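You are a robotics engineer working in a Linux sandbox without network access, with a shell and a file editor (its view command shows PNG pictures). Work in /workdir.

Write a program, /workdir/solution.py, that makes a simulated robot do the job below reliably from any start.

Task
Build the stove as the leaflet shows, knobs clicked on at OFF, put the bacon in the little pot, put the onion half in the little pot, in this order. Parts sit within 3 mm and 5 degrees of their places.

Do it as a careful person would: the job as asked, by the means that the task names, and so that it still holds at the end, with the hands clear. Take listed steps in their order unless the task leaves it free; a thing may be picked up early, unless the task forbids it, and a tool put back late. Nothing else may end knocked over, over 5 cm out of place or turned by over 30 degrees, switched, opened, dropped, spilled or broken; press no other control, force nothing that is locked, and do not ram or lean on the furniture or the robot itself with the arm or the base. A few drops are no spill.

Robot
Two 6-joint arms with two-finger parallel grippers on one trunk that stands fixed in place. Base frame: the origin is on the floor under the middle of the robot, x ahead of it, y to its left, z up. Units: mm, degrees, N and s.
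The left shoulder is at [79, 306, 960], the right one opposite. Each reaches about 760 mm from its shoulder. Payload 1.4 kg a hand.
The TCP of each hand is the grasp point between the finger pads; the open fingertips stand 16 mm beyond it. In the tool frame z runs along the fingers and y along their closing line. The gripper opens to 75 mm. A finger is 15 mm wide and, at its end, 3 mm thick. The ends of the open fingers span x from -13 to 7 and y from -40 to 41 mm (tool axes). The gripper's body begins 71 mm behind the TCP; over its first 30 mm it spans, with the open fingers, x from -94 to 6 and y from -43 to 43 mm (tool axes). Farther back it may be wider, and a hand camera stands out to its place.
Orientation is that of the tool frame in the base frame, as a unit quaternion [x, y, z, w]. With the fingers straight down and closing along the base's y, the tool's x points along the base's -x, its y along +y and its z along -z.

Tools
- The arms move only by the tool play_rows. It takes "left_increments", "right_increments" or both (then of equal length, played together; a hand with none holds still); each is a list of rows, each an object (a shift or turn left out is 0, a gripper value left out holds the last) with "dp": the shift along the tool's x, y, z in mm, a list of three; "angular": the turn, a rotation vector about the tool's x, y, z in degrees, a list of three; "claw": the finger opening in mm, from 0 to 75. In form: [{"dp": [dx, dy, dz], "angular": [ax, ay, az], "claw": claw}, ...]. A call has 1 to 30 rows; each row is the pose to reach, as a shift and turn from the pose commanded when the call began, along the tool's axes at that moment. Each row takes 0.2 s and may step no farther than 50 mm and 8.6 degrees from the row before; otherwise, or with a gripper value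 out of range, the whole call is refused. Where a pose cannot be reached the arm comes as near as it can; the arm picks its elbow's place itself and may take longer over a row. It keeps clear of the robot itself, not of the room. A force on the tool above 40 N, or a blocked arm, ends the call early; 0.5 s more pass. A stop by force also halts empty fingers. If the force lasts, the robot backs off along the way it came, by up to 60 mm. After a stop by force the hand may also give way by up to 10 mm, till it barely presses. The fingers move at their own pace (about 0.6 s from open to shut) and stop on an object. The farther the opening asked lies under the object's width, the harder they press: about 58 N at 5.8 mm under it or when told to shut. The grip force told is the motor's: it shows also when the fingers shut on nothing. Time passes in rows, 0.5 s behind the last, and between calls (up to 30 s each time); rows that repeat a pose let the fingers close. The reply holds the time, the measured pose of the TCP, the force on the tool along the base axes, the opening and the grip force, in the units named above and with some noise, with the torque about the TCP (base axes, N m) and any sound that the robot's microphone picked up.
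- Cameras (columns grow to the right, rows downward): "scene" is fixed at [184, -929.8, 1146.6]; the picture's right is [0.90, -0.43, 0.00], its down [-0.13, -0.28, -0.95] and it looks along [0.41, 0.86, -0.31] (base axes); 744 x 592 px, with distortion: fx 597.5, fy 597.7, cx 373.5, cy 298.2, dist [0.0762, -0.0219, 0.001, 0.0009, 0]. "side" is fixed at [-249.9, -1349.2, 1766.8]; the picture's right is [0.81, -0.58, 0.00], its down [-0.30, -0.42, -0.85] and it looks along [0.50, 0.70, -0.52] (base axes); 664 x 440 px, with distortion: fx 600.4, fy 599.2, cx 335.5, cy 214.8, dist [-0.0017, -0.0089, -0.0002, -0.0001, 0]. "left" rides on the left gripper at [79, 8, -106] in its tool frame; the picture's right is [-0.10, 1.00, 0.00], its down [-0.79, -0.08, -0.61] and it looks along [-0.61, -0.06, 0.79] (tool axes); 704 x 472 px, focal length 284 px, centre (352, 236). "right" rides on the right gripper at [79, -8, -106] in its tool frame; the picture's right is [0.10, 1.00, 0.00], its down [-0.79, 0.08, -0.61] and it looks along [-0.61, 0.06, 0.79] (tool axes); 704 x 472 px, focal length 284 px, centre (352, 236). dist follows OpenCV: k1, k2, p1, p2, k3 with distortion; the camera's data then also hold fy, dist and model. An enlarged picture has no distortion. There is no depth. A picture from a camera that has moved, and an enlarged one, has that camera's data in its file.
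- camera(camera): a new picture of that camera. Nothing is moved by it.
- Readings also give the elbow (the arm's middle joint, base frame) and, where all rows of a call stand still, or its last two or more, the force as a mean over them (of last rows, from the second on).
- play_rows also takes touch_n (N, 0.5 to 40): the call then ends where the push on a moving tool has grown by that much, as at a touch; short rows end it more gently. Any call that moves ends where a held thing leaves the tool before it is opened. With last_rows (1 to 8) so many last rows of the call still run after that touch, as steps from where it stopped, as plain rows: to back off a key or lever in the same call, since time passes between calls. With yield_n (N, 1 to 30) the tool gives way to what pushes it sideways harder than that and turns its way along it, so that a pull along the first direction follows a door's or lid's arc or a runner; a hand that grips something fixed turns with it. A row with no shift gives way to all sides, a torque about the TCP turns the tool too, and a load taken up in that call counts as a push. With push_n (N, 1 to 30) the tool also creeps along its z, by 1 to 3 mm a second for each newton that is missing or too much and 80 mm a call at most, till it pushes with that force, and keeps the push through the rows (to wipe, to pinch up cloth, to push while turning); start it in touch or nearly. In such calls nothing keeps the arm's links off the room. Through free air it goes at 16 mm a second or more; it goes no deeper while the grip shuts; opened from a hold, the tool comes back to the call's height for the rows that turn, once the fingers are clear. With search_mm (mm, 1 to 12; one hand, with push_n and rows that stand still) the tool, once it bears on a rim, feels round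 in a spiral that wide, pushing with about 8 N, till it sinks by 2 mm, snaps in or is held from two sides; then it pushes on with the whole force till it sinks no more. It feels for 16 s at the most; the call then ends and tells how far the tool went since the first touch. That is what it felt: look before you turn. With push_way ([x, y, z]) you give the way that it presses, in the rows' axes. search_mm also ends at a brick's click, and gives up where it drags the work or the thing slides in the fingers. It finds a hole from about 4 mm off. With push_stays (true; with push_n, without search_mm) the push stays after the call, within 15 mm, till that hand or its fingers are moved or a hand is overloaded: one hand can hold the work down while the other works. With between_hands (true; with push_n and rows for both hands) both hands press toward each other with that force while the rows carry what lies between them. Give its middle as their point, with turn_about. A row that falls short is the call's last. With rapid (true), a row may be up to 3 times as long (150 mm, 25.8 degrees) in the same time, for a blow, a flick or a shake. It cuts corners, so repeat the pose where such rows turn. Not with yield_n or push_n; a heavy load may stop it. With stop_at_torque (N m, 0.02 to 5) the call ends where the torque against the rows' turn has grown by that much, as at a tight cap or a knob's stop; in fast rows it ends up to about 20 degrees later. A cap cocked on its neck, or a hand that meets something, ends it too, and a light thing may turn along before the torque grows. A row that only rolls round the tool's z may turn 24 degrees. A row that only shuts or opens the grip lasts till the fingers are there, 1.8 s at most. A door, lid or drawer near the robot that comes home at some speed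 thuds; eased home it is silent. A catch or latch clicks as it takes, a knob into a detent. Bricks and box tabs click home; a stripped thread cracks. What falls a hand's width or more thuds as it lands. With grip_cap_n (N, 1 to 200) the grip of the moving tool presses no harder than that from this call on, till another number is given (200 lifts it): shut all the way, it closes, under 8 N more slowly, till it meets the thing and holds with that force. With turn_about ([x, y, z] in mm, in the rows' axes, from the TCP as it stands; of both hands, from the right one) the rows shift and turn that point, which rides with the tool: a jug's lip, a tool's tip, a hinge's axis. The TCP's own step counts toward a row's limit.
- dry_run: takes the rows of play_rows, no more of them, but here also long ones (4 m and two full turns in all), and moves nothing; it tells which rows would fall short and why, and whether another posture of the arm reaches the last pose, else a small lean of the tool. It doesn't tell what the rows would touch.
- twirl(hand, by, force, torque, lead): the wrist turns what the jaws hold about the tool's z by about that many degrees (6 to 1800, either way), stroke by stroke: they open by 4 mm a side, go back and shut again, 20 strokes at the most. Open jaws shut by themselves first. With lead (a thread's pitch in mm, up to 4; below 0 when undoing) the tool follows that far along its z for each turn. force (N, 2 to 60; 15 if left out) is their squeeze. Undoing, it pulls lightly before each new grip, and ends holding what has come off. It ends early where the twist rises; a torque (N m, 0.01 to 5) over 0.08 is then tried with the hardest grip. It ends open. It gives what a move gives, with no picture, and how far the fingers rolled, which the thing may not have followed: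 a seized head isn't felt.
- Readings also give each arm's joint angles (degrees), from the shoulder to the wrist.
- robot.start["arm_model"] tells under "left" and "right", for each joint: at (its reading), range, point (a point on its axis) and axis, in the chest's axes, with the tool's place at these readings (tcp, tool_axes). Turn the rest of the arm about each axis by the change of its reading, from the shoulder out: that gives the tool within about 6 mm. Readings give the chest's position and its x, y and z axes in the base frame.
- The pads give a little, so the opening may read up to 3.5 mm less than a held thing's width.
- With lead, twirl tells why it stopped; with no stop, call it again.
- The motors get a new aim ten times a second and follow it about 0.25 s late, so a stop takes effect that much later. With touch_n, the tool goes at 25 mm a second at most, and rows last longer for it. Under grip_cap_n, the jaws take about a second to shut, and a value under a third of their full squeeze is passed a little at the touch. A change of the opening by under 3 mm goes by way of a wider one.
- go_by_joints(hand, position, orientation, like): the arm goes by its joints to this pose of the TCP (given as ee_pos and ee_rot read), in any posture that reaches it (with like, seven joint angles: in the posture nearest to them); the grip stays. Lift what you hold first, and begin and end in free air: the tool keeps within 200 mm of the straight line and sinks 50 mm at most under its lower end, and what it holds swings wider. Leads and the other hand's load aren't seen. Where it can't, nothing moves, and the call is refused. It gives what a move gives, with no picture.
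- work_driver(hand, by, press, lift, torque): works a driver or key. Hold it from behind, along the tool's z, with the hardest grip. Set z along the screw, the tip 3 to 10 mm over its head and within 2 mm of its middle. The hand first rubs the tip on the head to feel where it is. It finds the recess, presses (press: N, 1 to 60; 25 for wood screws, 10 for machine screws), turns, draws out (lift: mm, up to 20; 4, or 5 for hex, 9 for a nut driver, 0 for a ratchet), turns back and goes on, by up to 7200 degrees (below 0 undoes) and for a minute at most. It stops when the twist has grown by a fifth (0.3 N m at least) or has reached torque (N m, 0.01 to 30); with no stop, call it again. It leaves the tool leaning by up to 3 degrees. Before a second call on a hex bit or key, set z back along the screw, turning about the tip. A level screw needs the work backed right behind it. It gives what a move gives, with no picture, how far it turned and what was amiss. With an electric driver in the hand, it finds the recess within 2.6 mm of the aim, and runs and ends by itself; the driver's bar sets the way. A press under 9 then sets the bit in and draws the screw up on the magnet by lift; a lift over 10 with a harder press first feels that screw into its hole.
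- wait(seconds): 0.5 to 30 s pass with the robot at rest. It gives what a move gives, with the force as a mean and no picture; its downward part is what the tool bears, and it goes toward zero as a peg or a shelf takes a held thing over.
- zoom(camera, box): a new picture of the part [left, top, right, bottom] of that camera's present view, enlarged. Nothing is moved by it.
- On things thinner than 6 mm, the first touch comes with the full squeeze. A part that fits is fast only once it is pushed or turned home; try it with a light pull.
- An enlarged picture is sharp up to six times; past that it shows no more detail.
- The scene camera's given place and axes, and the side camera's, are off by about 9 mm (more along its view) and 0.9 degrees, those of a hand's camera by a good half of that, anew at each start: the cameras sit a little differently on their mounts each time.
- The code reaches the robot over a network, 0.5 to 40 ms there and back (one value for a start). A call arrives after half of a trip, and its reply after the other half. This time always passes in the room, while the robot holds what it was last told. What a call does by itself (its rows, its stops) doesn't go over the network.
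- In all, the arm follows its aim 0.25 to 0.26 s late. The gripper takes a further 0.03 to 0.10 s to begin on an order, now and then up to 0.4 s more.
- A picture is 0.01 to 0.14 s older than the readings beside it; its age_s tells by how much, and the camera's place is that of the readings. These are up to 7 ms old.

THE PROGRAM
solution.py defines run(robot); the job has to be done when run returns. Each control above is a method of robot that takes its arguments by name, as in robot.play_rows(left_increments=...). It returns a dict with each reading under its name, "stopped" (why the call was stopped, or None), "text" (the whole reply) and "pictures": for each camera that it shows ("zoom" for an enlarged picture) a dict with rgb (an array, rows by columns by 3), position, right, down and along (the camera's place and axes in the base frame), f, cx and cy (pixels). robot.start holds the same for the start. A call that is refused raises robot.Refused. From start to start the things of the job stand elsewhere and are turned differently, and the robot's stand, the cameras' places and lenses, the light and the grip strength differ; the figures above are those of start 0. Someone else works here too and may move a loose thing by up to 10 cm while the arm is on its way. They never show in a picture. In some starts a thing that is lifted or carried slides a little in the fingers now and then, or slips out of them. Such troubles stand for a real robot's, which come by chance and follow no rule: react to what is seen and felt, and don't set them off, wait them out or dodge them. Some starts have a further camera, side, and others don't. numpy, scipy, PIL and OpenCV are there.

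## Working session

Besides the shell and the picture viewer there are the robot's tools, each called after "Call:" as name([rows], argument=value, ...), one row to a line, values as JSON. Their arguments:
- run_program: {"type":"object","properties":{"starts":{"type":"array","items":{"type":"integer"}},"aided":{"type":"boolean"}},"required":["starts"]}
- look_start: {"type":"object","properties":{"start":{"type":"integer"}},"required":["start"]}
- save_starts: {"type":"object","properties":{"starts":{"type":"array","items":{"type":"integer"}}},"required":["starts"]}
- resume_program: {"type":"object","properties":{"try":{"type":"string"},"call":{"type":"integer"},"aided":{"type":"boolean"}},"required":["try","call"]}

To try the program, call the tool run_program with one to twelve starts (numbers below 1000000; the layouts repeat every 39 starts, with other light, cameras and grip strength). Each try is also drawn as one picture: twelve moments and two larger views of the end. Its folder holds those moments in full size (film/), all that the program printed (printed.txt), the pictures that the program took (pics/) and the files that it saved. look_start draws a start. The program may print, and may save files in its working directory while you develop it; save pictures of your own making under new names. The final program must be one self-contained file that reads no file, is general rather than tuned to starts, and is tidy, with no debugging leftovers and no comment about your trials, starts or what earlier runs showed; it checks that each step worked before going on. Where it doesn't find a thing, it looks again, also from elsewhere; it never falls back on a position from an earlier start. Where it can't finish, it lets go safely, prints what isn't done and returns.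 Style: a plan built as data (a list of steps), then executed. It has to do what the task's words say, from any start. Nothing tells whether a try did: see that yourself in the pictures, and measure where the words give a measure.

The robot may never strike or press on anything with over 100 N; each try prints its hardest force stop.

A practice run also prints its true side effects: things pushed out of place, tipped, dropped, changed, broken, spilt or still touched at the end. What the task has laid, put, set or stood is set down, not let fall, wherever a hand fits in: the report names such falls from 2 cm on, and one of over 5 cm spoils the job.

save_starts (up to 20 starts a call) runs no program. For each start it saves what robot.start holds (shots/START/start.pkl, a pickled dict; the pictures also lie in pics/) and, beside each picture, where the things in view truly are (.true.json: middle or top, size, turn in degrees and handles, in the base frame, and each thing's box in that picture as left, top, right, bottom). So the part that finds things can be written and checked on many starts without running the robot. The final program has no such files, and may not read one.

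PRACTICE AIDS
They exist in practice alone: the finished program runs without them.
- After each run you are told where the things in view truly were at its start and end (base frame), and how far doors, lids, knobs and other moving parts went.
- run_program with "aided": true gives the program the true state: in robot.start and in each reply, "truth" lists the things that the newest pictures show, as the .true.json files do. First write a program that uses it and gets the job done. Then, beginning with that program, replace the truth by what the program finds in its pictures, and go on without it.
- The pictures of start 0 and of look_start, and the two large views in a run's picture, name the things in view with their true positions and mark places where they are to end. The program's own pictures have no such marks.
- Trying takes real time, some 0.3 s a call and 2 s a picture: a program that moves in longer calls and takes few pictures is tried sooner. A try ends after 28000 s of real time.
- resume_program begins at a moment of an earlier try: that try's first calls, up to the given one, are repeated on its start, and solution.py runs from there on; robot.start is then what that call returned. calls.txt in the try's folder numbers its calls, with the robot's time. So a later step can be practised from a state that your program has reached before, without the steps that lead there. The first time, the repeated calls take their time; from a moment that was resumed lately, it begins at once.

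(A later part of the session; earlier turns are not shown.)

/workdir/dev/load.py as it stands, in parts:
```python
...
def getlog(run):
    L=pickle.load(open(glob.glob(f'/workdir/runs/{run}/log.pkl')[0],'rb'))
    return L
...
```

```bash
cd /workdir && cat src/50_arm.py dev/load.py dev/debug.py dev/x_survey.py tools/build.py tools/lay.py
```

```text
# ---------------------------------------------------------------- where the arms truly are

class Calibration:
    """A Kalman filter for the stove's place and for all that the motors' readings leave out.

    Each arm has 24 numbers: joint offsets, its footing, its tool's fitting, and offsets that hold for the
    present posture alone. Every sight of the stove corrects them, and the stove's top defines the level.
    """

    LASTING = [1, 1, 1, 2.2, 2.8, 1.2] + [6, 5, 2, 0.3, 0.8, 0.3] + [0.5, 0.5, 0.5, 0.2, 0.2, 0.15]
    PASSING = np.array([0.06, 0.04, 0.04, 0.07, 0.08, 0.07])
    STOVE_DOUBT = np.array([100.0, 100.0, 10.0, 20.0])

    def __init__(self):
        self.state = np.zeros(52)
        self.covariance = np.diag(np.r_[self.STOVE_DOUBT, np.tile(np.r_[self.LASTING, self.PASSING], 2)] ** 2)

    @staticmethod
    def share(side):
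        return slice(4, 28) if side > 0 else slice(28, 52)

    def errors(self, side):
        return self.state[self.share(side)].reshape(4, 6)

    @property
    def stove(self):
        return pose(rot_z(self.state[3]), self.state[:3])

    def put_stove(self, frame):
        """Forget where the stove stood and start from this pose."""
        self.state[:4] = *frame[:3, 3], yaw_of(frame)
        self.covariance[:4] = self.covariance[:, :4] = 0
        self.covariance[:4, :4] = np.diag(self.STOVE_DOUBT ** 2)

    def moved(self, side, travel):
        kept = 0.95 * math.exp(-travel / 25)
        passing = slice(self.share(side).stop - 6, self.share(side).stop)
        self.state[passing] *= kept
        self.covariance[passing] *= kept
        self.covariance[:, passing] *= kept
        self.covariance[passing, passing] += (1 - kept ** 2) * np.diag(self.PASSING ** 2)

    def sensitivity(self, view):
        """How the stove's pose as the view places it, less its estimate, changes with each number."""
        arm, point = view.arm, self.state[:3]
        joints = view.angles + arm.offsets
        tool, by_joints = arm.pose_of(joints), jacobian(arm.side, joints, point)

        def rigid(origin, axes):
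            return np.block([[axes, np.radians(np.cross(axes.T, point - origin).T)], [np.zeros((3, 3)), axes]])

        result = np.zeros((6, 52))
        result[[0, 1, 2, 5], [0, 1, 2, 3]] = -1
        result[:, self.share(arm.side)] = np.hstack(
            [by_joints, rigid(shoulder(arm.side), np.eye(3)), rigid(tool[:3, 3], tool[:3, :3]), by_joints])
        return result

    def doubt(self, view):
        """Covariance of where the stove will show in the view."""
        rates = self.sensitivity(view)
        return rates @ self.covariance @ rates.T

    def absorb(self, view, fit):
        seen, before = inverse(view.frame) @ fit.frame, self.state.copy()
        for _ in range(3):
            miss, rates = difference(view.arm.place(view).frame @ seen, self.stove), self.sensitivity(view)
            gain = self.covariance @ rates.T @ np.linalg.inv(rates @ self.covariance @ rates.T + fit.covariance)
            self.state = before - gain @ (miss - rates @ (self.state - before))
        self.covariance -= gain @ rates @ self.covariance
        self.covariance = (self.covariance + self.covariance.T) / 2
        view.arm.place(view)


# ---------------------------------------------------------------- moving an arm

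class Trouble(Exception):
    """A step did not go as planned; the arm has to draw back and look again."""


class Arm:
    """One arm, steered joint by joint so that each joint's friction, play and sag can be made up for."""

    FRICTION, FRICTION_PER_TORQUE = np.array([0.3, 0.24, 0.33, 0.62, 0.67, 0.72]), np.array([0, 0.11, 0.09, 0.3, 0, 0])
    BIAS = np.array([0.0, -0.14, -0.14, -0.04, 0.0, 0.0])
    PLAY = np.array([0.17, 0.05, 0.01, 0.02, 0.08, 0.06])
    SAG = np.array([0.0, 0.06, 0.0, 0.72, 0.68, 0.0])
    GIVE = np.array([0.72, 0.72, 0.72, 1.4, 5.7, 5.7])
    LEAST_STEP = np.array([0.12, 0.35, 0.5, 0.4, 0.3, 0.4])

    def __init__(self, robot, hand, calibration):
        self.robot, self.hand, self.side, self.calibration = robot, hand, SIDES[hand], calibration
        self.load, self.slack, self.order = 0.0, np.zeros(6), None
        self.motors = backward(self.side, self.reading(robot.start))
        self.width = robot.start[hand + "_width"]
        picture = robot.start["pictures"][hand]
        self.nominal_mount = inverse(self.reading(robot.start)) @ camera_frame(picture)
        self.mount_score, self.mount = camera_mount(picture, self.nominal_mount, self.width)

    def reading(self, reply):
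        return pose(Rotation.from_quat(reply[self.hand + "_ee_rot"]).as_matrix(), reply[self.hand + "_ee_pos"])

    def turned_to(self, motors):
        self.slack = np.clip(self.slack - (motors - self.motors), -self.PLAY, self.PLAY)
        self.motors = motors

    @property
    def offsets(self):
        errors = self.calibration.errors(self.side)
        return errors[0] + errors[3]

    @property
    def angles(self):
        return self.motors + self.slack + self.SAG * weight_torques(self.side, self.motors, self.load)

    @property
    def joints(self):
        return self.angles + self.offsets

    @property
    def tool(self):
        return self.pose_of(self.joints)

    def ends(self):
        errors, foot = self.calibration.errors(self.side), pose(None, shoulder(self.side))
        return nudged(foot, errors[1]) @ inverse(foot), nudged(HOME, errors[2])

    def pose_of(self, joints):
        footing, fitting = self.ends()
        return footing @ forward(self.side, joints) @ fitting

    def joints_for(self, tools):
        footing, fitting = self.ends()
        return backward(self.side, inverse(footing) @ tools @ inverse(fitting))

    def spare(self, joints):
        return spare_travel(joints - self.offsets)

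    def nearly(self, tool):
        """Joints for a pose, with the tool leant outward by as much as it takes to reach there."""
        outward = unit((tool[:3, 3] - shoulder(self.side)) * [1, 1, 0])
        for lean in range(30):
            joints = self.joints_for(nudged(tool, np.r_[0, 0, 0, np.cross(outward, UP) * lean]))
            if joints[2] > LOWEST[2] + 3 and joints[3] < HIGHEST[3]:
                break
        return np.clip(joints, LOWEST + self.offsets, HIGHEST + self.offsets)

    def upright(self, tool, first, last):
        """Joint waypoints straight above a pose, from one height to another."""
        heights = np.linspace(first, last, 2 + int(abs(last - first) / 15))
        return [self.nearly(shift(z=height) @ tool) for height in heights]

    def note(self, reply):
        before = self.motors
        self.turned_to(backward(self.side, self.reading(reply)))
        self.width, self.reply = reply[self.hand + "_width"], reply
        return np.abs(self.motors - before).sum()

    def anchor(self, motors=None):
        """Give the arm an order in absolute terms, from which all later rows count."""
        motors = np.clip(self.motors if motors is None else motors, LOWEST, HIGHEST)
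        tool = forward(self.side, motors)
        reply = self.robot.go_by_joints(
            hand=self.hand, position=tool[:3, 3].tolist(), like=np.insert(motors, 2, 0.0).tolist(),
            orientation=Rotation.from_matrix(tool[:3, :3]).as_quat().tolist())
        self.calibration.moved(self.side, self.note(reply))
        self.order = None if reply["stopped"] else motors

    def play(self, orders, claw=None, **options):
        """Play joint orders, one for each row, or more where a step is too long for a row."""
        if self.order is None:
            raise Trouble("the arm was stopped")
        steps = []
        for start, end in zip([self.order, *orders], orders):
            step = difference(forward(self.side, end), forward(self.side, start))
            count = max(1, math.ceil(max(length(step[:3]) / 48, length(step[3:]) / 8.3)))
            steps += [start + (end - start) * (k + 1) / count for k in range(count)]
        for chunk in np.array_split(steps, math.ceil(len(steps) / 24)):
            origin = inverse(forward(self.side, self.order))
            moves = [origin @ forward(self.side, order) for order in chunk]
            rows = [{"dp": move[:3, 3].tolist(), "angular": turn_of(move[:3, :3]).tolist()} for move in moves]
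            if claw is not None:
                rows[0]["claw"] = float(claw)
            reply = self.robot.play_rows(**{self.hand + "_increments": rows}, **options)
            self.calibration.moved(self.side, self.note(reply))
            self.order = None if reply["stopped"] else chunk[-1]
            if reply["stopped"]:
                raise Trouble(f"the {self.hand} arm was stopped: {reply['stopped']}")

    def follow(self, path, rest=1, push=0.0, **options):
        """Follow joint angles row by row, each joint ordered ahead by what its friction will take."""
        now, ways, orders = self.joints, np.zeros(6), []
        for joints in path:
            moving = (np.sign(joints - now) * ways > 0) | (np.abs(joints - now) > 0.4 * self.LEAST_STEP)
            ways, now = np.where(moving, np.sign(joints - now), ways), np.where(moving, joints, now)
            torques = weight_torques(self.side, now, self.load)
            motors = now - self.offsets - self.SAG * torques + np.where(ways, ways * self.PLAY, -self.slack)
            friction = self.FRICTION + self.FRICTION_PER_TORQUE * np.abs(torques)
            burden = weight_torques(self.side, now, self.load - push) - weight_torques(self.side, now)
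            orders.append(motors + ways * friction + self.BIAS - self.GIVE * burden)
        self.play(orders + orders[-1:] * rest, **options)
        self.slack = np.where(ways, -ways * self.PLAY, self.slack)
        self.calibration.moved(self.side, np.abs(np.diff(path, axis=0)).sum())
        debug_follow(self, motors, ways, path)  #DBG

    def timed(self, waypoints, pace):
        """Rows along joint waypoints at pace mm a row, starting and ending gently."""
        dense = np.vstack([np.linspace(a, b, 4, endpoint=False) for a, b in zip(waypoints, waypoints[1:])]
                          + [waypoints[-1]])
        tools = [forward(self.side, joints) for joints in dense]
        steps = [difference(a, b) for a, b in zip(tools[1:], tools)]
        rows = np.cumsum([0] + [max(length(step[:3]), 5.8 * length(step[3:]), 1e-6) / pace for step in steps])
        speeds = np.arange(math.ceil(rows[-1] + 1.5)) + 0.5
        speeds = np.minimum(np.minimum(speeds, speeds[::-1]) / 1.8, 1)
        marks = np.cumsum(speeds) / speeds.sum() * rows[-1]
        return list(np.stack([np.interp(marks, rows, column) for column in dense.T], 1))

    def glide(self, *legs, **options):
        """Move along legs, each given as (joint waypoints, pace)."""
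        path = [self.joints]
        for waypoints, pace in legs:
            path += self.timed([path[-1], *waypoints], pace)
        self.follow(path[1:], **options)

    def place(self, view):
        view.frame = self.pose_of(view.angles + self.offsets) @ self.mount
        return view

    def look(self, at=None, size=None):
        """A picture from the hand: all of its view, or size mm round a point."""
        if at is None:
            picture = self.robot.camera(camera=self.hand)["pictures"][self.hand]
        else:
            lens = self.robot.start["pictures"][self.hand]
            whole = np.array(lens["rgb"].shape[1::-1])
            local = carry(inverse(self.tool @ self.mount), at)
            half = whole / 2 * np.clip(lens["f"] * size / max(local[2], 1.0) / whole[1], 1 / 6, 1)
            middle = np.clip(local[:2] / max(local[2], 1.0) * lens["f"] + whole / 2, half, whole - half)
            box = np.r_[middle - half, middle + half].round().astype(int).tolist()
            picture = self.robot.zoom(camera=self.hand, box=box)["pictures"]["zoom"]
        self.turned_to(backward(self.side, camera_frame(picture) @ inverse(self.nominal_mount)))
        view = View(picture)
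        view.arm, view.angles = self, self.angles
        view.blind = gripper_mask(self.place(view), self.tool, self.width)
        debug_look(self, view, picture)  #DBG
        return view


import glob,sys,pickle,time
sys.path[:0]=['/workdir/tools','/workdir/dev']
for _f in sorted(glob.glob('/workdir/src/*.py')):
    exec(compile(open(_f).read(),_f,'exec'))
np.set_printoptions(precision=2,suppress=True,linewidth=200)
from mont import mont
def draw(view,bodies,others=(),img=None,col=(0,255,0),k=1,r=1):
    im=cv2.resize(view.rgb[...,::-1],None,fx=k,fy=k,interpolation=cv2.INTER_CUBIC) if img is None else img
    rows=view.contour(bodies,others)
    for p in view.project(rows[:,:3]): cv2.circle(im,tuple(np.round(((p+.5)*k-.5)*16).astype(int)),int(16*r),col,-1,cv2.LINE_AA,4)
    return im
def crop(view,im,frame,rad,k=1,out=460):
    c=carry(inverse(view.frame),frame[:3,3]); p=view.pixels(c)*k; s=rad*view.f/c[2]*k
    M=np.array([[out/2/s,0,out/2-p[0]*out/2/s],[0,out/2/s,out/2-p[1]*out/2/s]])
    return cv2.warpAffine(im,M,(out,out),flags=cv2.INTER_AREA if s>out/2 else cv2.INTER_CUBIC)
exec(open('/workdir/dev/debug.py').read())
def getlog(run):
    L=pickle.load(open(glob.glob(f'/workdir/runs/{run}/log.pkl')[0],'rb'))
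    return L
def logview(L,i):
    l=L['looks'][i]; p=dict(l['pic'],rgb=cv2.imdecode(l['pic']['rgb'],1)); v=View(p,l['frame']); v.blind=gripper_mask(v,l['frame']@inverse(l['mount']),l['width']); v.angles=l['angles']; v.index=i; v.l=l; return v
import pickle,time
np.set_printoptions(precision=2,suppress=True,linewidth=200)
DBG=dict(follow=[],looks=[],notes=[])
def debug_follow(arm,motors,ways,path):
    DBG['follow'].append(dict(h=arm.hand,want=motors,ways=ways,got=arm.motors.copy(),order=arm.order.copy(),path=np.array(path),load=arm.load,clock=arm.reply['clock'],force=arm.reply[arm.hand+'_wrist_force']))
def debug_look(arm,view,picture):
    view.index=len(DBG['looks'])
    DBG['looks'].append(dict(h=arm.hand,pic={k:(v if k!='rgb' else cv2.imencode('.png',v)[1]) for k,v in picture.items()},angles=view.angles,frame=view.frame.copy(),width=arm.width,mount=arm.mount,tool=arm.tool))
def debug_save(robot,**more):
    pickle.dump(dict(DBG,start=robot.start,**more),open('log.pkl','wb'))
def stance(arm,az,rad,z,tilt,twist=0):
    az*=arm.side
    return arm.nearly(pose(pointing(az+twist*arm.side,tilt),shoulder(arm.side)*[1,1,0]+rot_z(az)@[rad,0,z]))
def run(robot):
    cal=Calibration(); arms=[Arm(robot,h,cal) for h in SIDES]
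    t=[t for t in robot.start['truth'] if t['name']=='table stove']
    if not t: print('no stove in truth'); return
    t=t[0]; cal.put_stove(pose(rot_z(t['yaw']),(*t['centre'][:2],792)))
    def sight(arm):
        v=arm.look(); D=cal.doubt(v); sd=np.sqrt(np.diag(D)); S=cal.stove; B=[(STOVE,HOME)]
        if len(v.contour([(STOVE,S)]))<80: print('  few'); return
        P=spread(np.minimum(3*sd[:3]+1,20),np.minimum(3*sd[3:]+.5,5))
        f=max((refine([v],B,S,P,reach=6 if sd[0]>3 else 3,start=x[1]) for x in slide(v,B,[S],min(45,4*sd[:3].max()+6),grain=2,keep=4)),key=lambda f:f.score)
        print(arm.hand,'score %.2f n %d'%(f.score,f.count),difference(f.frame,S),sd)
        if f.score>.45: cal.absorb(v,f)
    for arm in arms: arm.anchor(stance(arm,40,260,1010,0))
    for arm in arms:
        for st in [(30,340,1000,5),(0,340,1030,15),(0,235,1010,0),(-35,330,1010,5),(-50,400,1030,15)]:
            arm.glide(([stance(arm,*st)],45),rest=2); sight(arm)
        to=cal.stove[:3,3]-shoulder(arm.side); az=heading(to); d=np.hypot(*to[:2])
        for tw,tilt,back,z in [(35,10,50,910),(-35,25,110,900)]:
            arm.glide(([stance(arm,az*arm.side-tw/5,min(d-back,520),z,tilt,tw)],45),rest=2); sight(arm)
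        arm.glide(([stance(arm,0,300,1000,0),stance(arm,40,260,1010,0)],45))
    print(cal.state[:4],t['centre'],t['yaw']); print(cal.errors(1),cal.errors(-1))
    debug_save(robot,state=cal.state,cov=cal.covariance)
import glob,sys
final='final' in sys.argv
extra=[a for a in sys.argv[1:] if a.endswith('.py')]
text=''.join(open(f).read() for f in sorted(glob.glob('/workdir/src/*.py')))
if final: text=''.join(l for l in text.splitlines(True) if not l.rstrip().endswith('#DBG')).rstrip()+'\n'
else: text+='\n\n'+open('/workdir/dev/debug.py').read()+''.join('\n\n'+open(f).read() for f in extra)
open('/workdir/solution.py','w').write(text); compile(text,'solution.py','exec'); print(len(text.splitlines()),'lines')
import json,glob,sys
def things(s):
    T={}
    for f in glob.glob(f'/workdir/shots/{s}/pics/*.true.json'):
        for t in json.load(open(f))['things']:
            if 'centre' in t: T[(t['name'],tuple(t['centre']))]=t
    return [t for k,t in sorted(T.items())]
if __name__=='__main__':
  sh={'alloy ring base':'A','bacon':'bac','black flame cover':'C','brass flame ring':'R','little pot':'pot','onion half':'oni','pan support':'P','stove knob':'K','table stove':'STOVE'}
  for s in range(int(sys.argv[1]),int(sys.argv[2])):
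    print(s,' '.join(f"{sh[t['name']]}({t['centre'][0]:.0f},{t['centre'][1]:.0f},{t['centre'][2]:.0f}{'|y%d'%t['yaw'] if t['name'] in('table stove','little pot') else ''}{'|T%d'%t['tilt'] if t['tilt'] else ''})" for t in things(s) if t['name'] in sh))
```

View /workdir/start0/pics/000_scene.png

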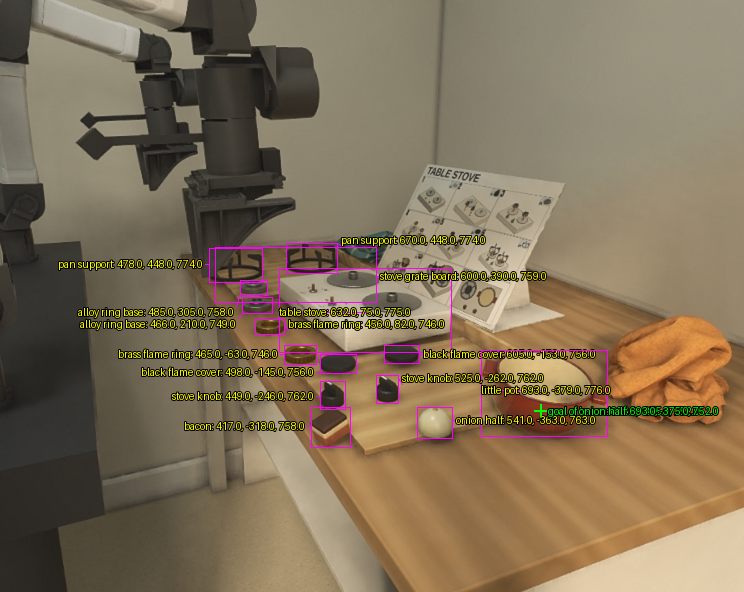

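```bash
cd /workdir && python tools/lay.py 0 20; cat tools/mont.py; python - <<'E'
import json
d=json.load(open('/workdir/shots/0/pics/000_scene.true.json'))
for t in d['things']: print(t)
print({k:v for k,v in d.items() if k!='things'})
E
```

```text
0 A(466,210,749) A(485,305,758) bac(417,-318,758|T14) C(498,-145,756) C(605,-153,756) R(456,82,746) R(465,-63,746) pot(693,-379,776|y139|T10) oni(541,-363,763) P(478,448,774) P(670,448,774) K(449,-246,762) K(525,-262,762) STOVE(632,75,775|y-88)
1 A(326,353,755|T13) A(373,138,749) bac(351,-269,762) C(562,-98,756) C(616,-178,756) R(360,16,746) R(580,355,755) pot(573,-289,777|y-2) oni(441,-330,760|T20) P(364,513,774) P(552,474,774) K(318,-197,753) K(482,-164,762) STOVE(535,125,775|y-90)
2 A(285,405,758) A(377,405,758) bac(258,-317,753) C(235,-198,755|T27) C(462,-48,756) R(237,158,746) R(513,398,755) pot(468,-188,777|y-90) oni(350,-266,763) P(282,549,774) P(470,548,774) K(232,-117,760|T32) K(343,-128,762) STOVE(418,173,775|y93)
3 A(352,441,754|T10) A(473,512,758) bac(333,-75,761|T20) C(436,14,756) C(609,60,756) R(323,92,751|T12) R(576,514,755) pot(568,-88,777|y-90) oni(427,-129,763) P(405,654,774) P(576,630,774) K(329,-11,759|T24) K(460,-57,762) STOVE(520,276,775|y-89)
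4 A(393,469,758) A(563,458,758) bac(404,-131,762) C(388,185,747) C(480,-83,756) R(404,46,753|T15) R(422,309,746) pot(622,-199,777|y11) oni(498,-165,763) P(401,626,774) P(612,620,774) K(365,-28,753) K(545,26,762) STOVE(585,225,775|y-90)
5 A(360,299,749) A(564,508,758) bac(314,-93,755|T90) C(517,29,756) C(622,2,756) R(341,398,746) R(382,-158,755) pot(583,-139,777|y-145) oni(450,-127,763) P(378,702,772|T7) P(570,648,774) K(353,-33,762) K(447,-40,762) STOVE(535,275,775|y-90)
6 A(404,451,758) A(464,363,758) bac(375,-297,759|T14) C(416,-35,749|T6) C(556,-386,747) R(401,89,746) R(413,199,746) pot(627,-240,777|y-109) oni(408,-204,763) P(418,571,771|T6) P(612,589,772|T7) K(365,-121,753) K(510,-132,762) STOVE(585,125,775|y-90)
7 A(378,336,758) A(477,355,758) bac(366,-354,753) C(375,195,747) C(514,-110,756) R(361,-139,755) R(605,336,755) pot(588,-263,777|y-71) oni(403,-260,763) P(374,492,774) P(548,491,774) K(326,-217,758|T21) K(443,-178,762) STOVE(535,125,775|y-90)
8 A(385,355,758) A(477,355,758) bac(344,-232,762) C(356,-374,747) C(391,-105,756) R(358,-5,746) R(580,355,755) pot(568,-238,777|y-90) oni(451,-297,763) P(384,570,772|T6) P(570,498,774) K(324,-86,753) K(443,-178,762) STOVE(500,169,775|y174)
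9 A(289,219,749) A(335,355,758) bac(342,-247,762) C(320,55,747) C(573,-109,756) R(271,-97,746) R(512,338,755) pot(540,-246,777|y-89) oni(417,-249,763) P(326,568,771|T6) P(520,498,774) K(251,-255,753) K(410,-100,762) STOVE(485,125,775|y-90)
10 A(266,314,749) A(268,434,758) bac(275,-137,762) C(260,171,747) C(502,-3,756) R(260,28,755) R(527,451,755) pot(463,-231,776|y-158|T9) oni(330,-274,754) P(264,588,774) P(418,617,774) K(275,-78,762) K(370,-67,762) STOVE(446,223,775|y-90)
11 A(228,430,749) A(264,307,749) bac(263,-188,758|T21) C(261,149,747) C(461,30,756) R(282,52,755) R(391,495,755) pot(481,-139,777|y-166) oni(348,-115,763) P(283,681,774) P(470,648,774) K(247,-49,762) K(343,-28,762) STOVE(435,275,775|y-90)
12 A(266,207,749) A(305,441,758) bac(222,-203,753) C(258,-65,756) C(370,-98,756) R(273,78,746) R(514,337,755) pot(468,-238,777|y-90) oni(353,-318,763) P(277,570,771|T6) P(441,516,774) K(258,-147,762) K(343,-178,762) STOVE(435,125,775|y-90)
13 A(293,335,758) A(309,-1,749) bac(318,-367,762) C(368,-164,756) C(512,-148,756) R(285,-112,752|T14) R(405,302,755) pot(528,-380,776|y-65|T10) oni(390,-346,763) P(309,520,771|T5) P(503,525,773|T8) K(268,-290,753) K(413,-237,762) STOVE(470,79,775|y89)
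14 A(360,185,749) A(366,278,749) bac(377,-225,762) C(362,53,747) C(470,-98,756) R(377,-161,755) R(589,332,755) pot(568,-238,777|y-90) oni(448,-265,763) P(412,498,774) P(583,543,774) K(295,-82,753) K(443,-178,762) STOVE(535,125,775|y-90)
15 A(353,511,758) A(427,455,758) bac(299,-148,762) C(302,146,747) C(551,2,756) R(314,303,746) R(572,437,755) pot(518,-138,777|y-90) oni(401,-100,763) P(354,630,774) P(520,696,771|T6) K(273,44,753) K(413,-12,762) STOVE(485,225,775|y-90)
16 A(265,76,749) A(335,356,758) bac(278,-248,762) C(265,-379,747) C(391,-150,756) R(259,184,746) R(522,-102,755) pot(486,-295,777|y39) oni(348,-265,763) P(289,511,774) P(447,514,774) K(219,-217,753) K(324,-160,762) STOVE(435,125,775|y-90)
17 A(240,287,749) A(320,489,758) bac(278,-165,762) C(404,9,756) C(492,-4,756) R(241,-234,751|T12) R(418,441,755) pot(468,-138,777|y-90) oni(343,-197,763) P(284,657,772|T7) P(470,598,774) K(220,-99,753) K(361,-110,762) STOVE(443,224,775|y-89)
18 A(294,446,758) A(312,239,749) bac(312,-193,762) C(313,127,747) C(548,14,756) R(332,2,755) R(489,429,755) pot(540,-162,777|y106) oni(305,-286,754) P(324,623,774) P(501,629,774) K(267,-77,753) K(408,-96,762) STOVE(485,225,775|y-90)
19 A(266,269,749) A(279,424,758) bac(315,-235,759|T15) C(267,39,756) C(494,10,756) R(270,159,746) R(449,440,755) pot(468,-138,777|y-90) oni(364,-165,763) P(280,668,772|T6) P(470,598,774) K(286,-122,762) K(364,-47,762) STOVE(435,225,775|y-90)
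import sys,cv2,numpy as np
def mont(files,out,cols=2,scale=1.0,labels=None):
    ims=[cv2.imread(f) if isinstance(f,str) else f for f in files]
    ims=[cv2.resize(i,None,fx=scale,fy=scale,interpolation=cv2.INTER_AREA if scale<1 else cv2.INTER_CUBIC) for i in ims]
    h=max(i.shape[0] for i in ims);w=max(i.shape[1] for i in ims)
    rows=(len(ims)+cols-1)//cols
    M=np.zeros((rows*h,cols*w,3),np.uint8)
    for k,i in enumerate(ims):
        r,c=divmod(k,cols);M[r*h:r*h+i.shape[0],c*w:c*w+i.shape[1]]=i
        l=labels[k] if labels else (files[k][-28:] if isinstance(files[k],str) else str(k))
        cv2.putText(M,l,(c*w+3,r*h+14),0,0.45,(0,255,255),1)
    cv2.imwrite(out,M)
if __name__=='__main__':
    mont(sys.argv[4:],sys.argv[1],int(sys.argv[2]),float(sys.argv[3]))
{'name': 'table stove', 'centre': [632.0, 75.0, 775.0], 'size': [330.0, 210.0, 71.0], 'yaw': -88.0, 'tilt': 0, 'foot_top_z': [740.0, 811.0], 'box': [279, 268, 451, 352]}
{'name': 'alloy ring base', 'centre': [485.0, 305.0, 758.0], 'size': [57.0, 57.0, 18.0], 'yaw': -90.0, 'tilt': 0, 'foot_top_z': [749.0, 767.0], 'box': [240, 280, 267, 294]}
{'name': 'brass flame ring', 'centre': [456.0, 82.0, 746.0], 'size': [51.0, 51.0, 12.0], 'yaw': -32.0, 'tilt': 0, 'foot_top_z': [740.0, 752.0], 'box': [255, 319, 284, 334]}
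{'name': 'black flame cover', 'centre': [498.0, -145.0, 756.0], 'size': [56.0, 56.0, 14.0], 'yaw': 89.0, 'tilt': 0, 'foot_top_z': [749.0, 763.0], 'box': [320, 354, 356, 373]}
{'name': 'pan support', 'centre': [478.0, 448.0, 774.0], 'size': [125.0, 125.0, 50.0], 'yaw': -69.0, 'tilt': 0, 'foot_top_z': [749.0, 799.0], 'box': [209, 248, 262, 282]}
{'name': 'alloy ring base', 'centre': [466.0, 210.0, 749.0], 'size': [57.0, 57.0, 18.0], 'yaw': 96.0, 'tilt': 0, 'foot_top_z': [740.0, 758.0], 'box': [242, 297, 272, 313]}
{'name': 'brass flame ring', 'centre': [465.0, -63.0, 746.0], 'size': [51.0, 51.0, 12.0], 'yaw': 143.0, 'tilt': 0, 'foot_top_z': [740.0, 752.0], 'box': [284, 345, 316, 364]}
{'name': 'black flame cover', 'centre': [605.0, -153.0, 756.0], 'size': [56.0, 56.0, 14.0], 'yaw': 65.0, 'tilt': 0, 'foot_top_z': [749.0, 763.0], 'box': [384, 345, 419, 363]}
{'name': 'pan support', 'centre': [670.0, 448.0, 774.0], 'size': [125.0, 125.0, 50.0], 'yaw': -45.0, 'tilt': 0, 'foot_top_z': [749.0, 799.0], 'box': [286, 243, 337, 273]}
{'name': 'little pot', 'centre': [693.0, -379.0, 776.0], 'size': [156.0, 122.0, 56.0], 'yaw': 139.0, 'tilt': 10, 'foot_top_z': [731.0, 821.0], 'box': [481, 350, 607, 436]}
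{'name': 'stove knob', 'centre': [449.0, -246.0, 762.0], 'size': [32.0, 32.0, 27.0], 'yaw': 13.0, 'tilt': 0, 'foot_top_z': [749.0, 776.0], 'box': [320, 381, 345, 409]}
{'name': 'stove knob', 'centre': [525.0, -262.0, 762.0], 'size': [32.0, 32.0, 27.0], 'yaw': 9.0, 'tilt': 0, 'foot_top_z': [749.0, 776.0], 'box': [376, 375, 398, 403]}
{'name': 'bacon', 'centre': [417.0, -318.0, 758.0], 'size': [38.0, 30.0, 27.0], 'yaw': 14.0, 'tilt': 14, 'foot_top_z': [740.0, 776.0], 'box': [311, 407, 350, 447]}
{'name': 'little pot', 'top': [693.0, -375.0, 752.0], 'size': [80.0, 80.0], 'yaw': -41.0}
{'name': 'onion half', 'centre': [541.0, -363.0, 763.0], 'size': [44.0, 44.0, 28.0], 'yaw': -166.0, 'tilt': 0, 'foot_top_z': [749.0, 777.0], 'box': [417, 407, 452, 438]}
{'name': 'stove grate board', 'centre': [600.0, 390.0, 759.0], 'size': [260.0, 320.0, 39.0], 'yaw': -90.0, 'tilt': 0, 'foot_top_z': [740.0, 779.0], 'box': [215, 247, 376, 302]}
{'time_s': 0.0}
```

```bash
cd /workdir && cat > dev/t_show.py <<'E'
exec(open('/workdir/dev/load.py').read())
run=sys.argv[1]
L=getlog(run)
ims=[cv2.imdecode(l['pic']['rgb'],1)[...,::-1] for l in L['looks']]
ims=[cv2.resize(i,(528,354),interpolation=cv2.INTER_AREA) for i in ims]
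while len(ims)%4: ims.append(ims[0]*0)
cv2.imwrite('view/a.png',np.vstack([np.hstack(ims[i:i+4]) for i in range(0,len(ims),4)]))
E
python dev/t_show.py 009_start0; ls runs
```

```text
002_start0
003_start0
004_start0
004_start2
005_start9
006_start9
007_start14
008_start12
008_start13
008_start14
009_start0
009_start1
009_start2
009_start3
009_start4
009_start5
009_start6
009_start7
009_start8
009_start9
010_start0
010_start6
```

View /workdir/view/a.png

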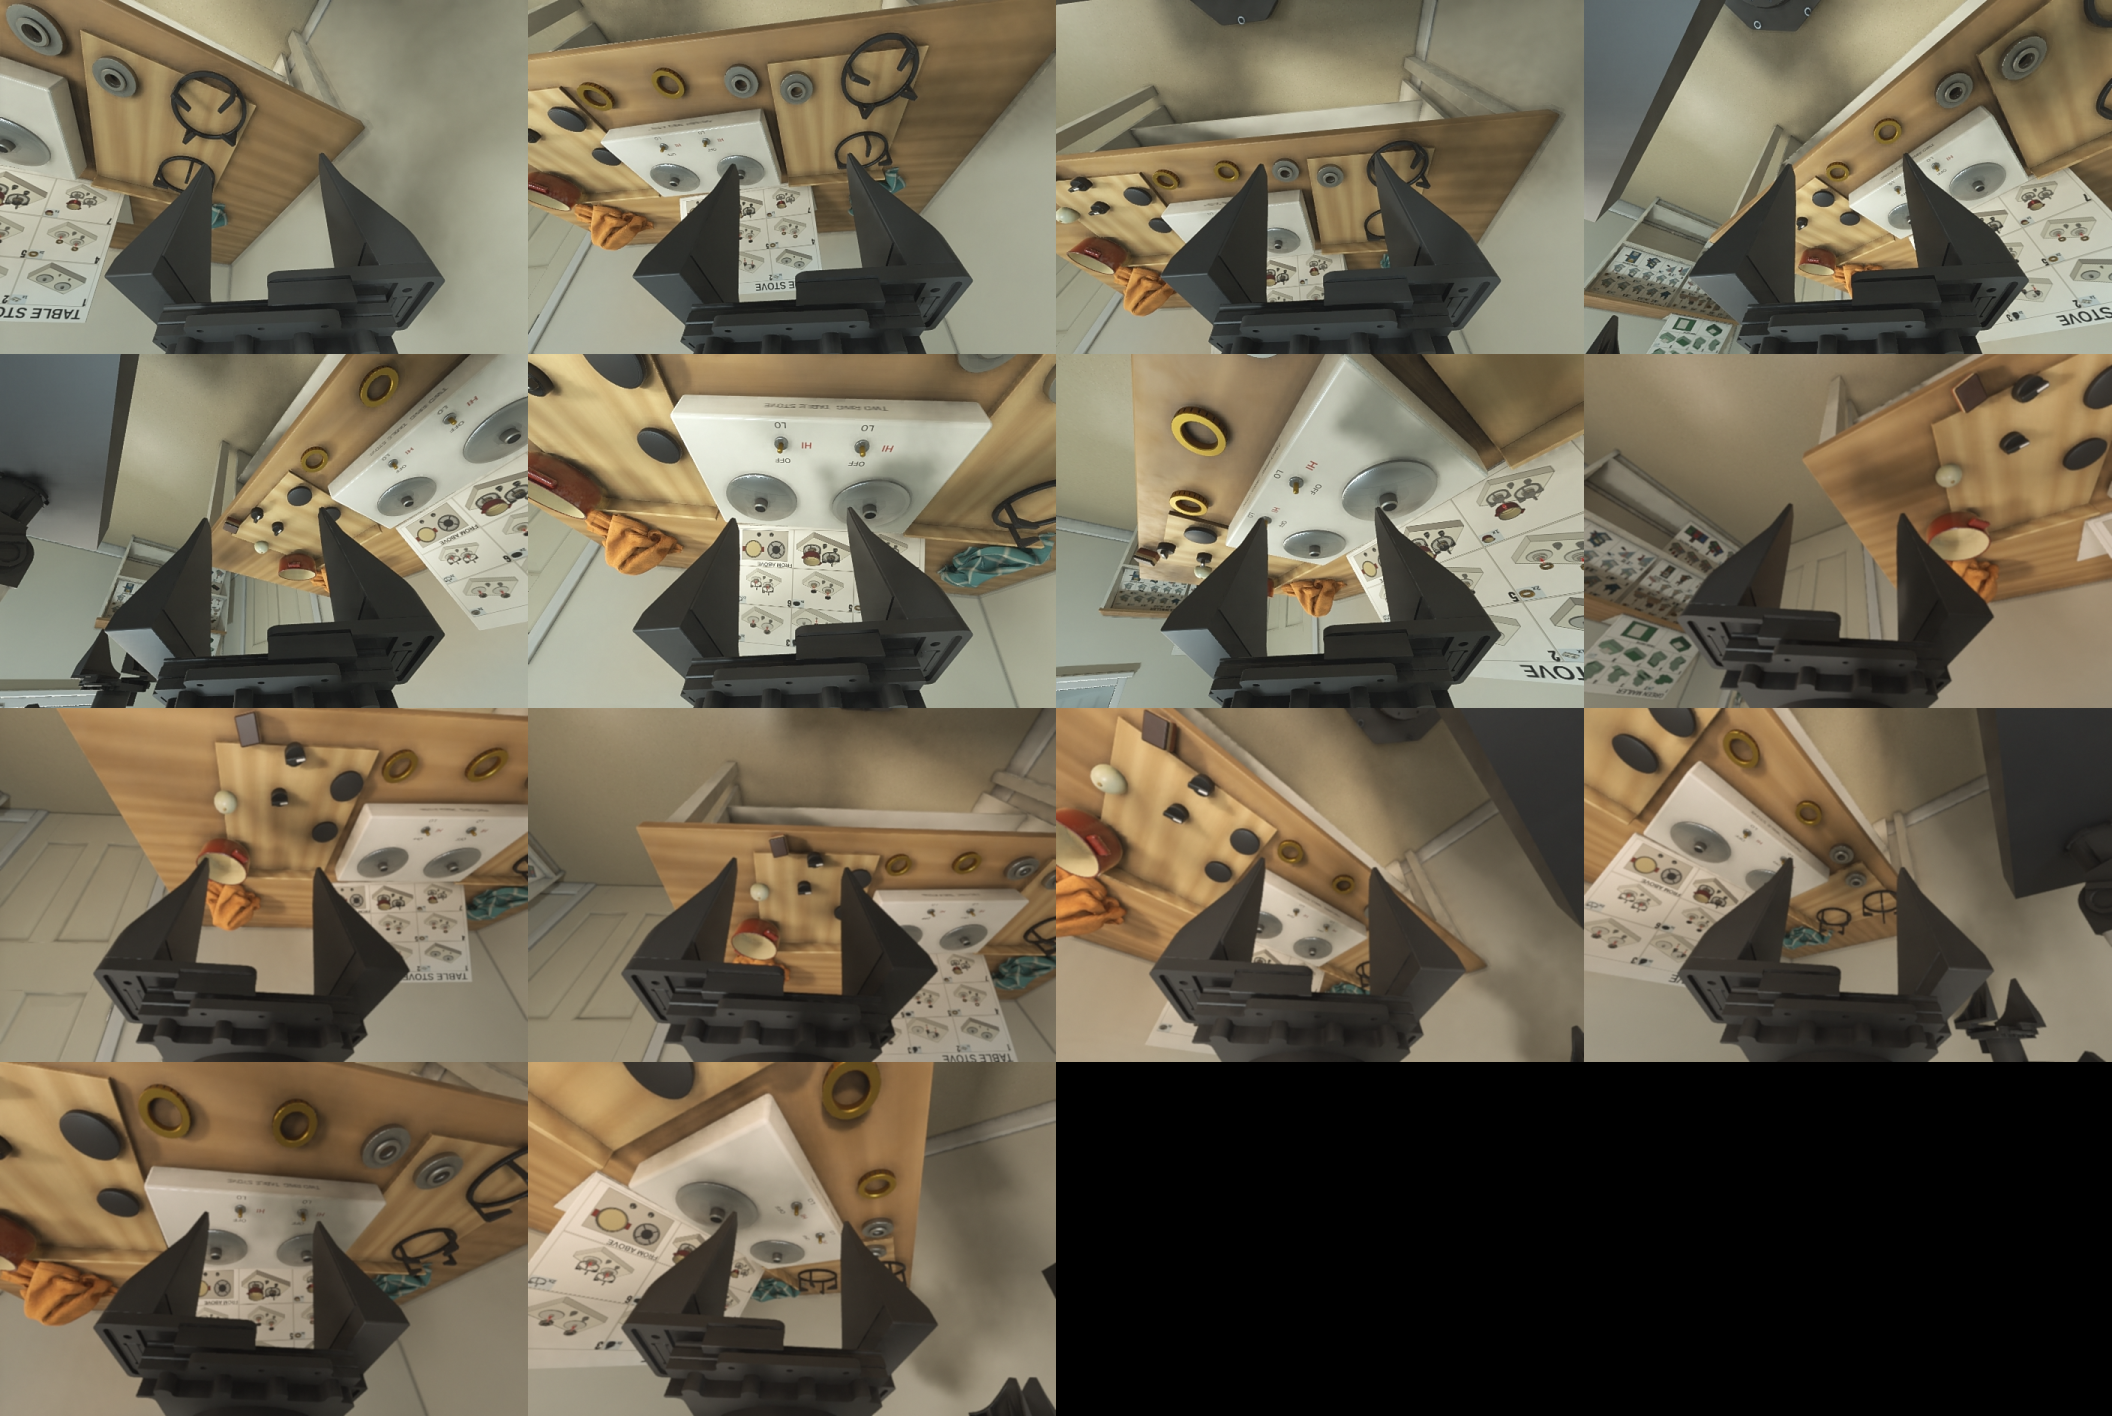

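```bash
cd /workdir && cat > dev/t_show.py <<'E'
exec(open('/workdir/dev/load.py').read())
ims=[]
for s in range(1,10):
    L=getlog(f'009_start{s}')
    ims+=[cv2.imdecode(L['looks'][i]['pic']['rgb'],1)[:330,:,::-1] for i in (1,8)]
ims=[cv2.resize(i,(528,248),interpolation=cv2.INTER_AREA) for i in ims]
while len(ims)%4: ims.append(ims[0]*0)
cv2.imwrite('view/a.png',np.vstack([np.hstack(ims[i:i+4]) for i in range(0,len(ims),4)]))
E
python dev/t_show.py
```

```text
(no output)
```

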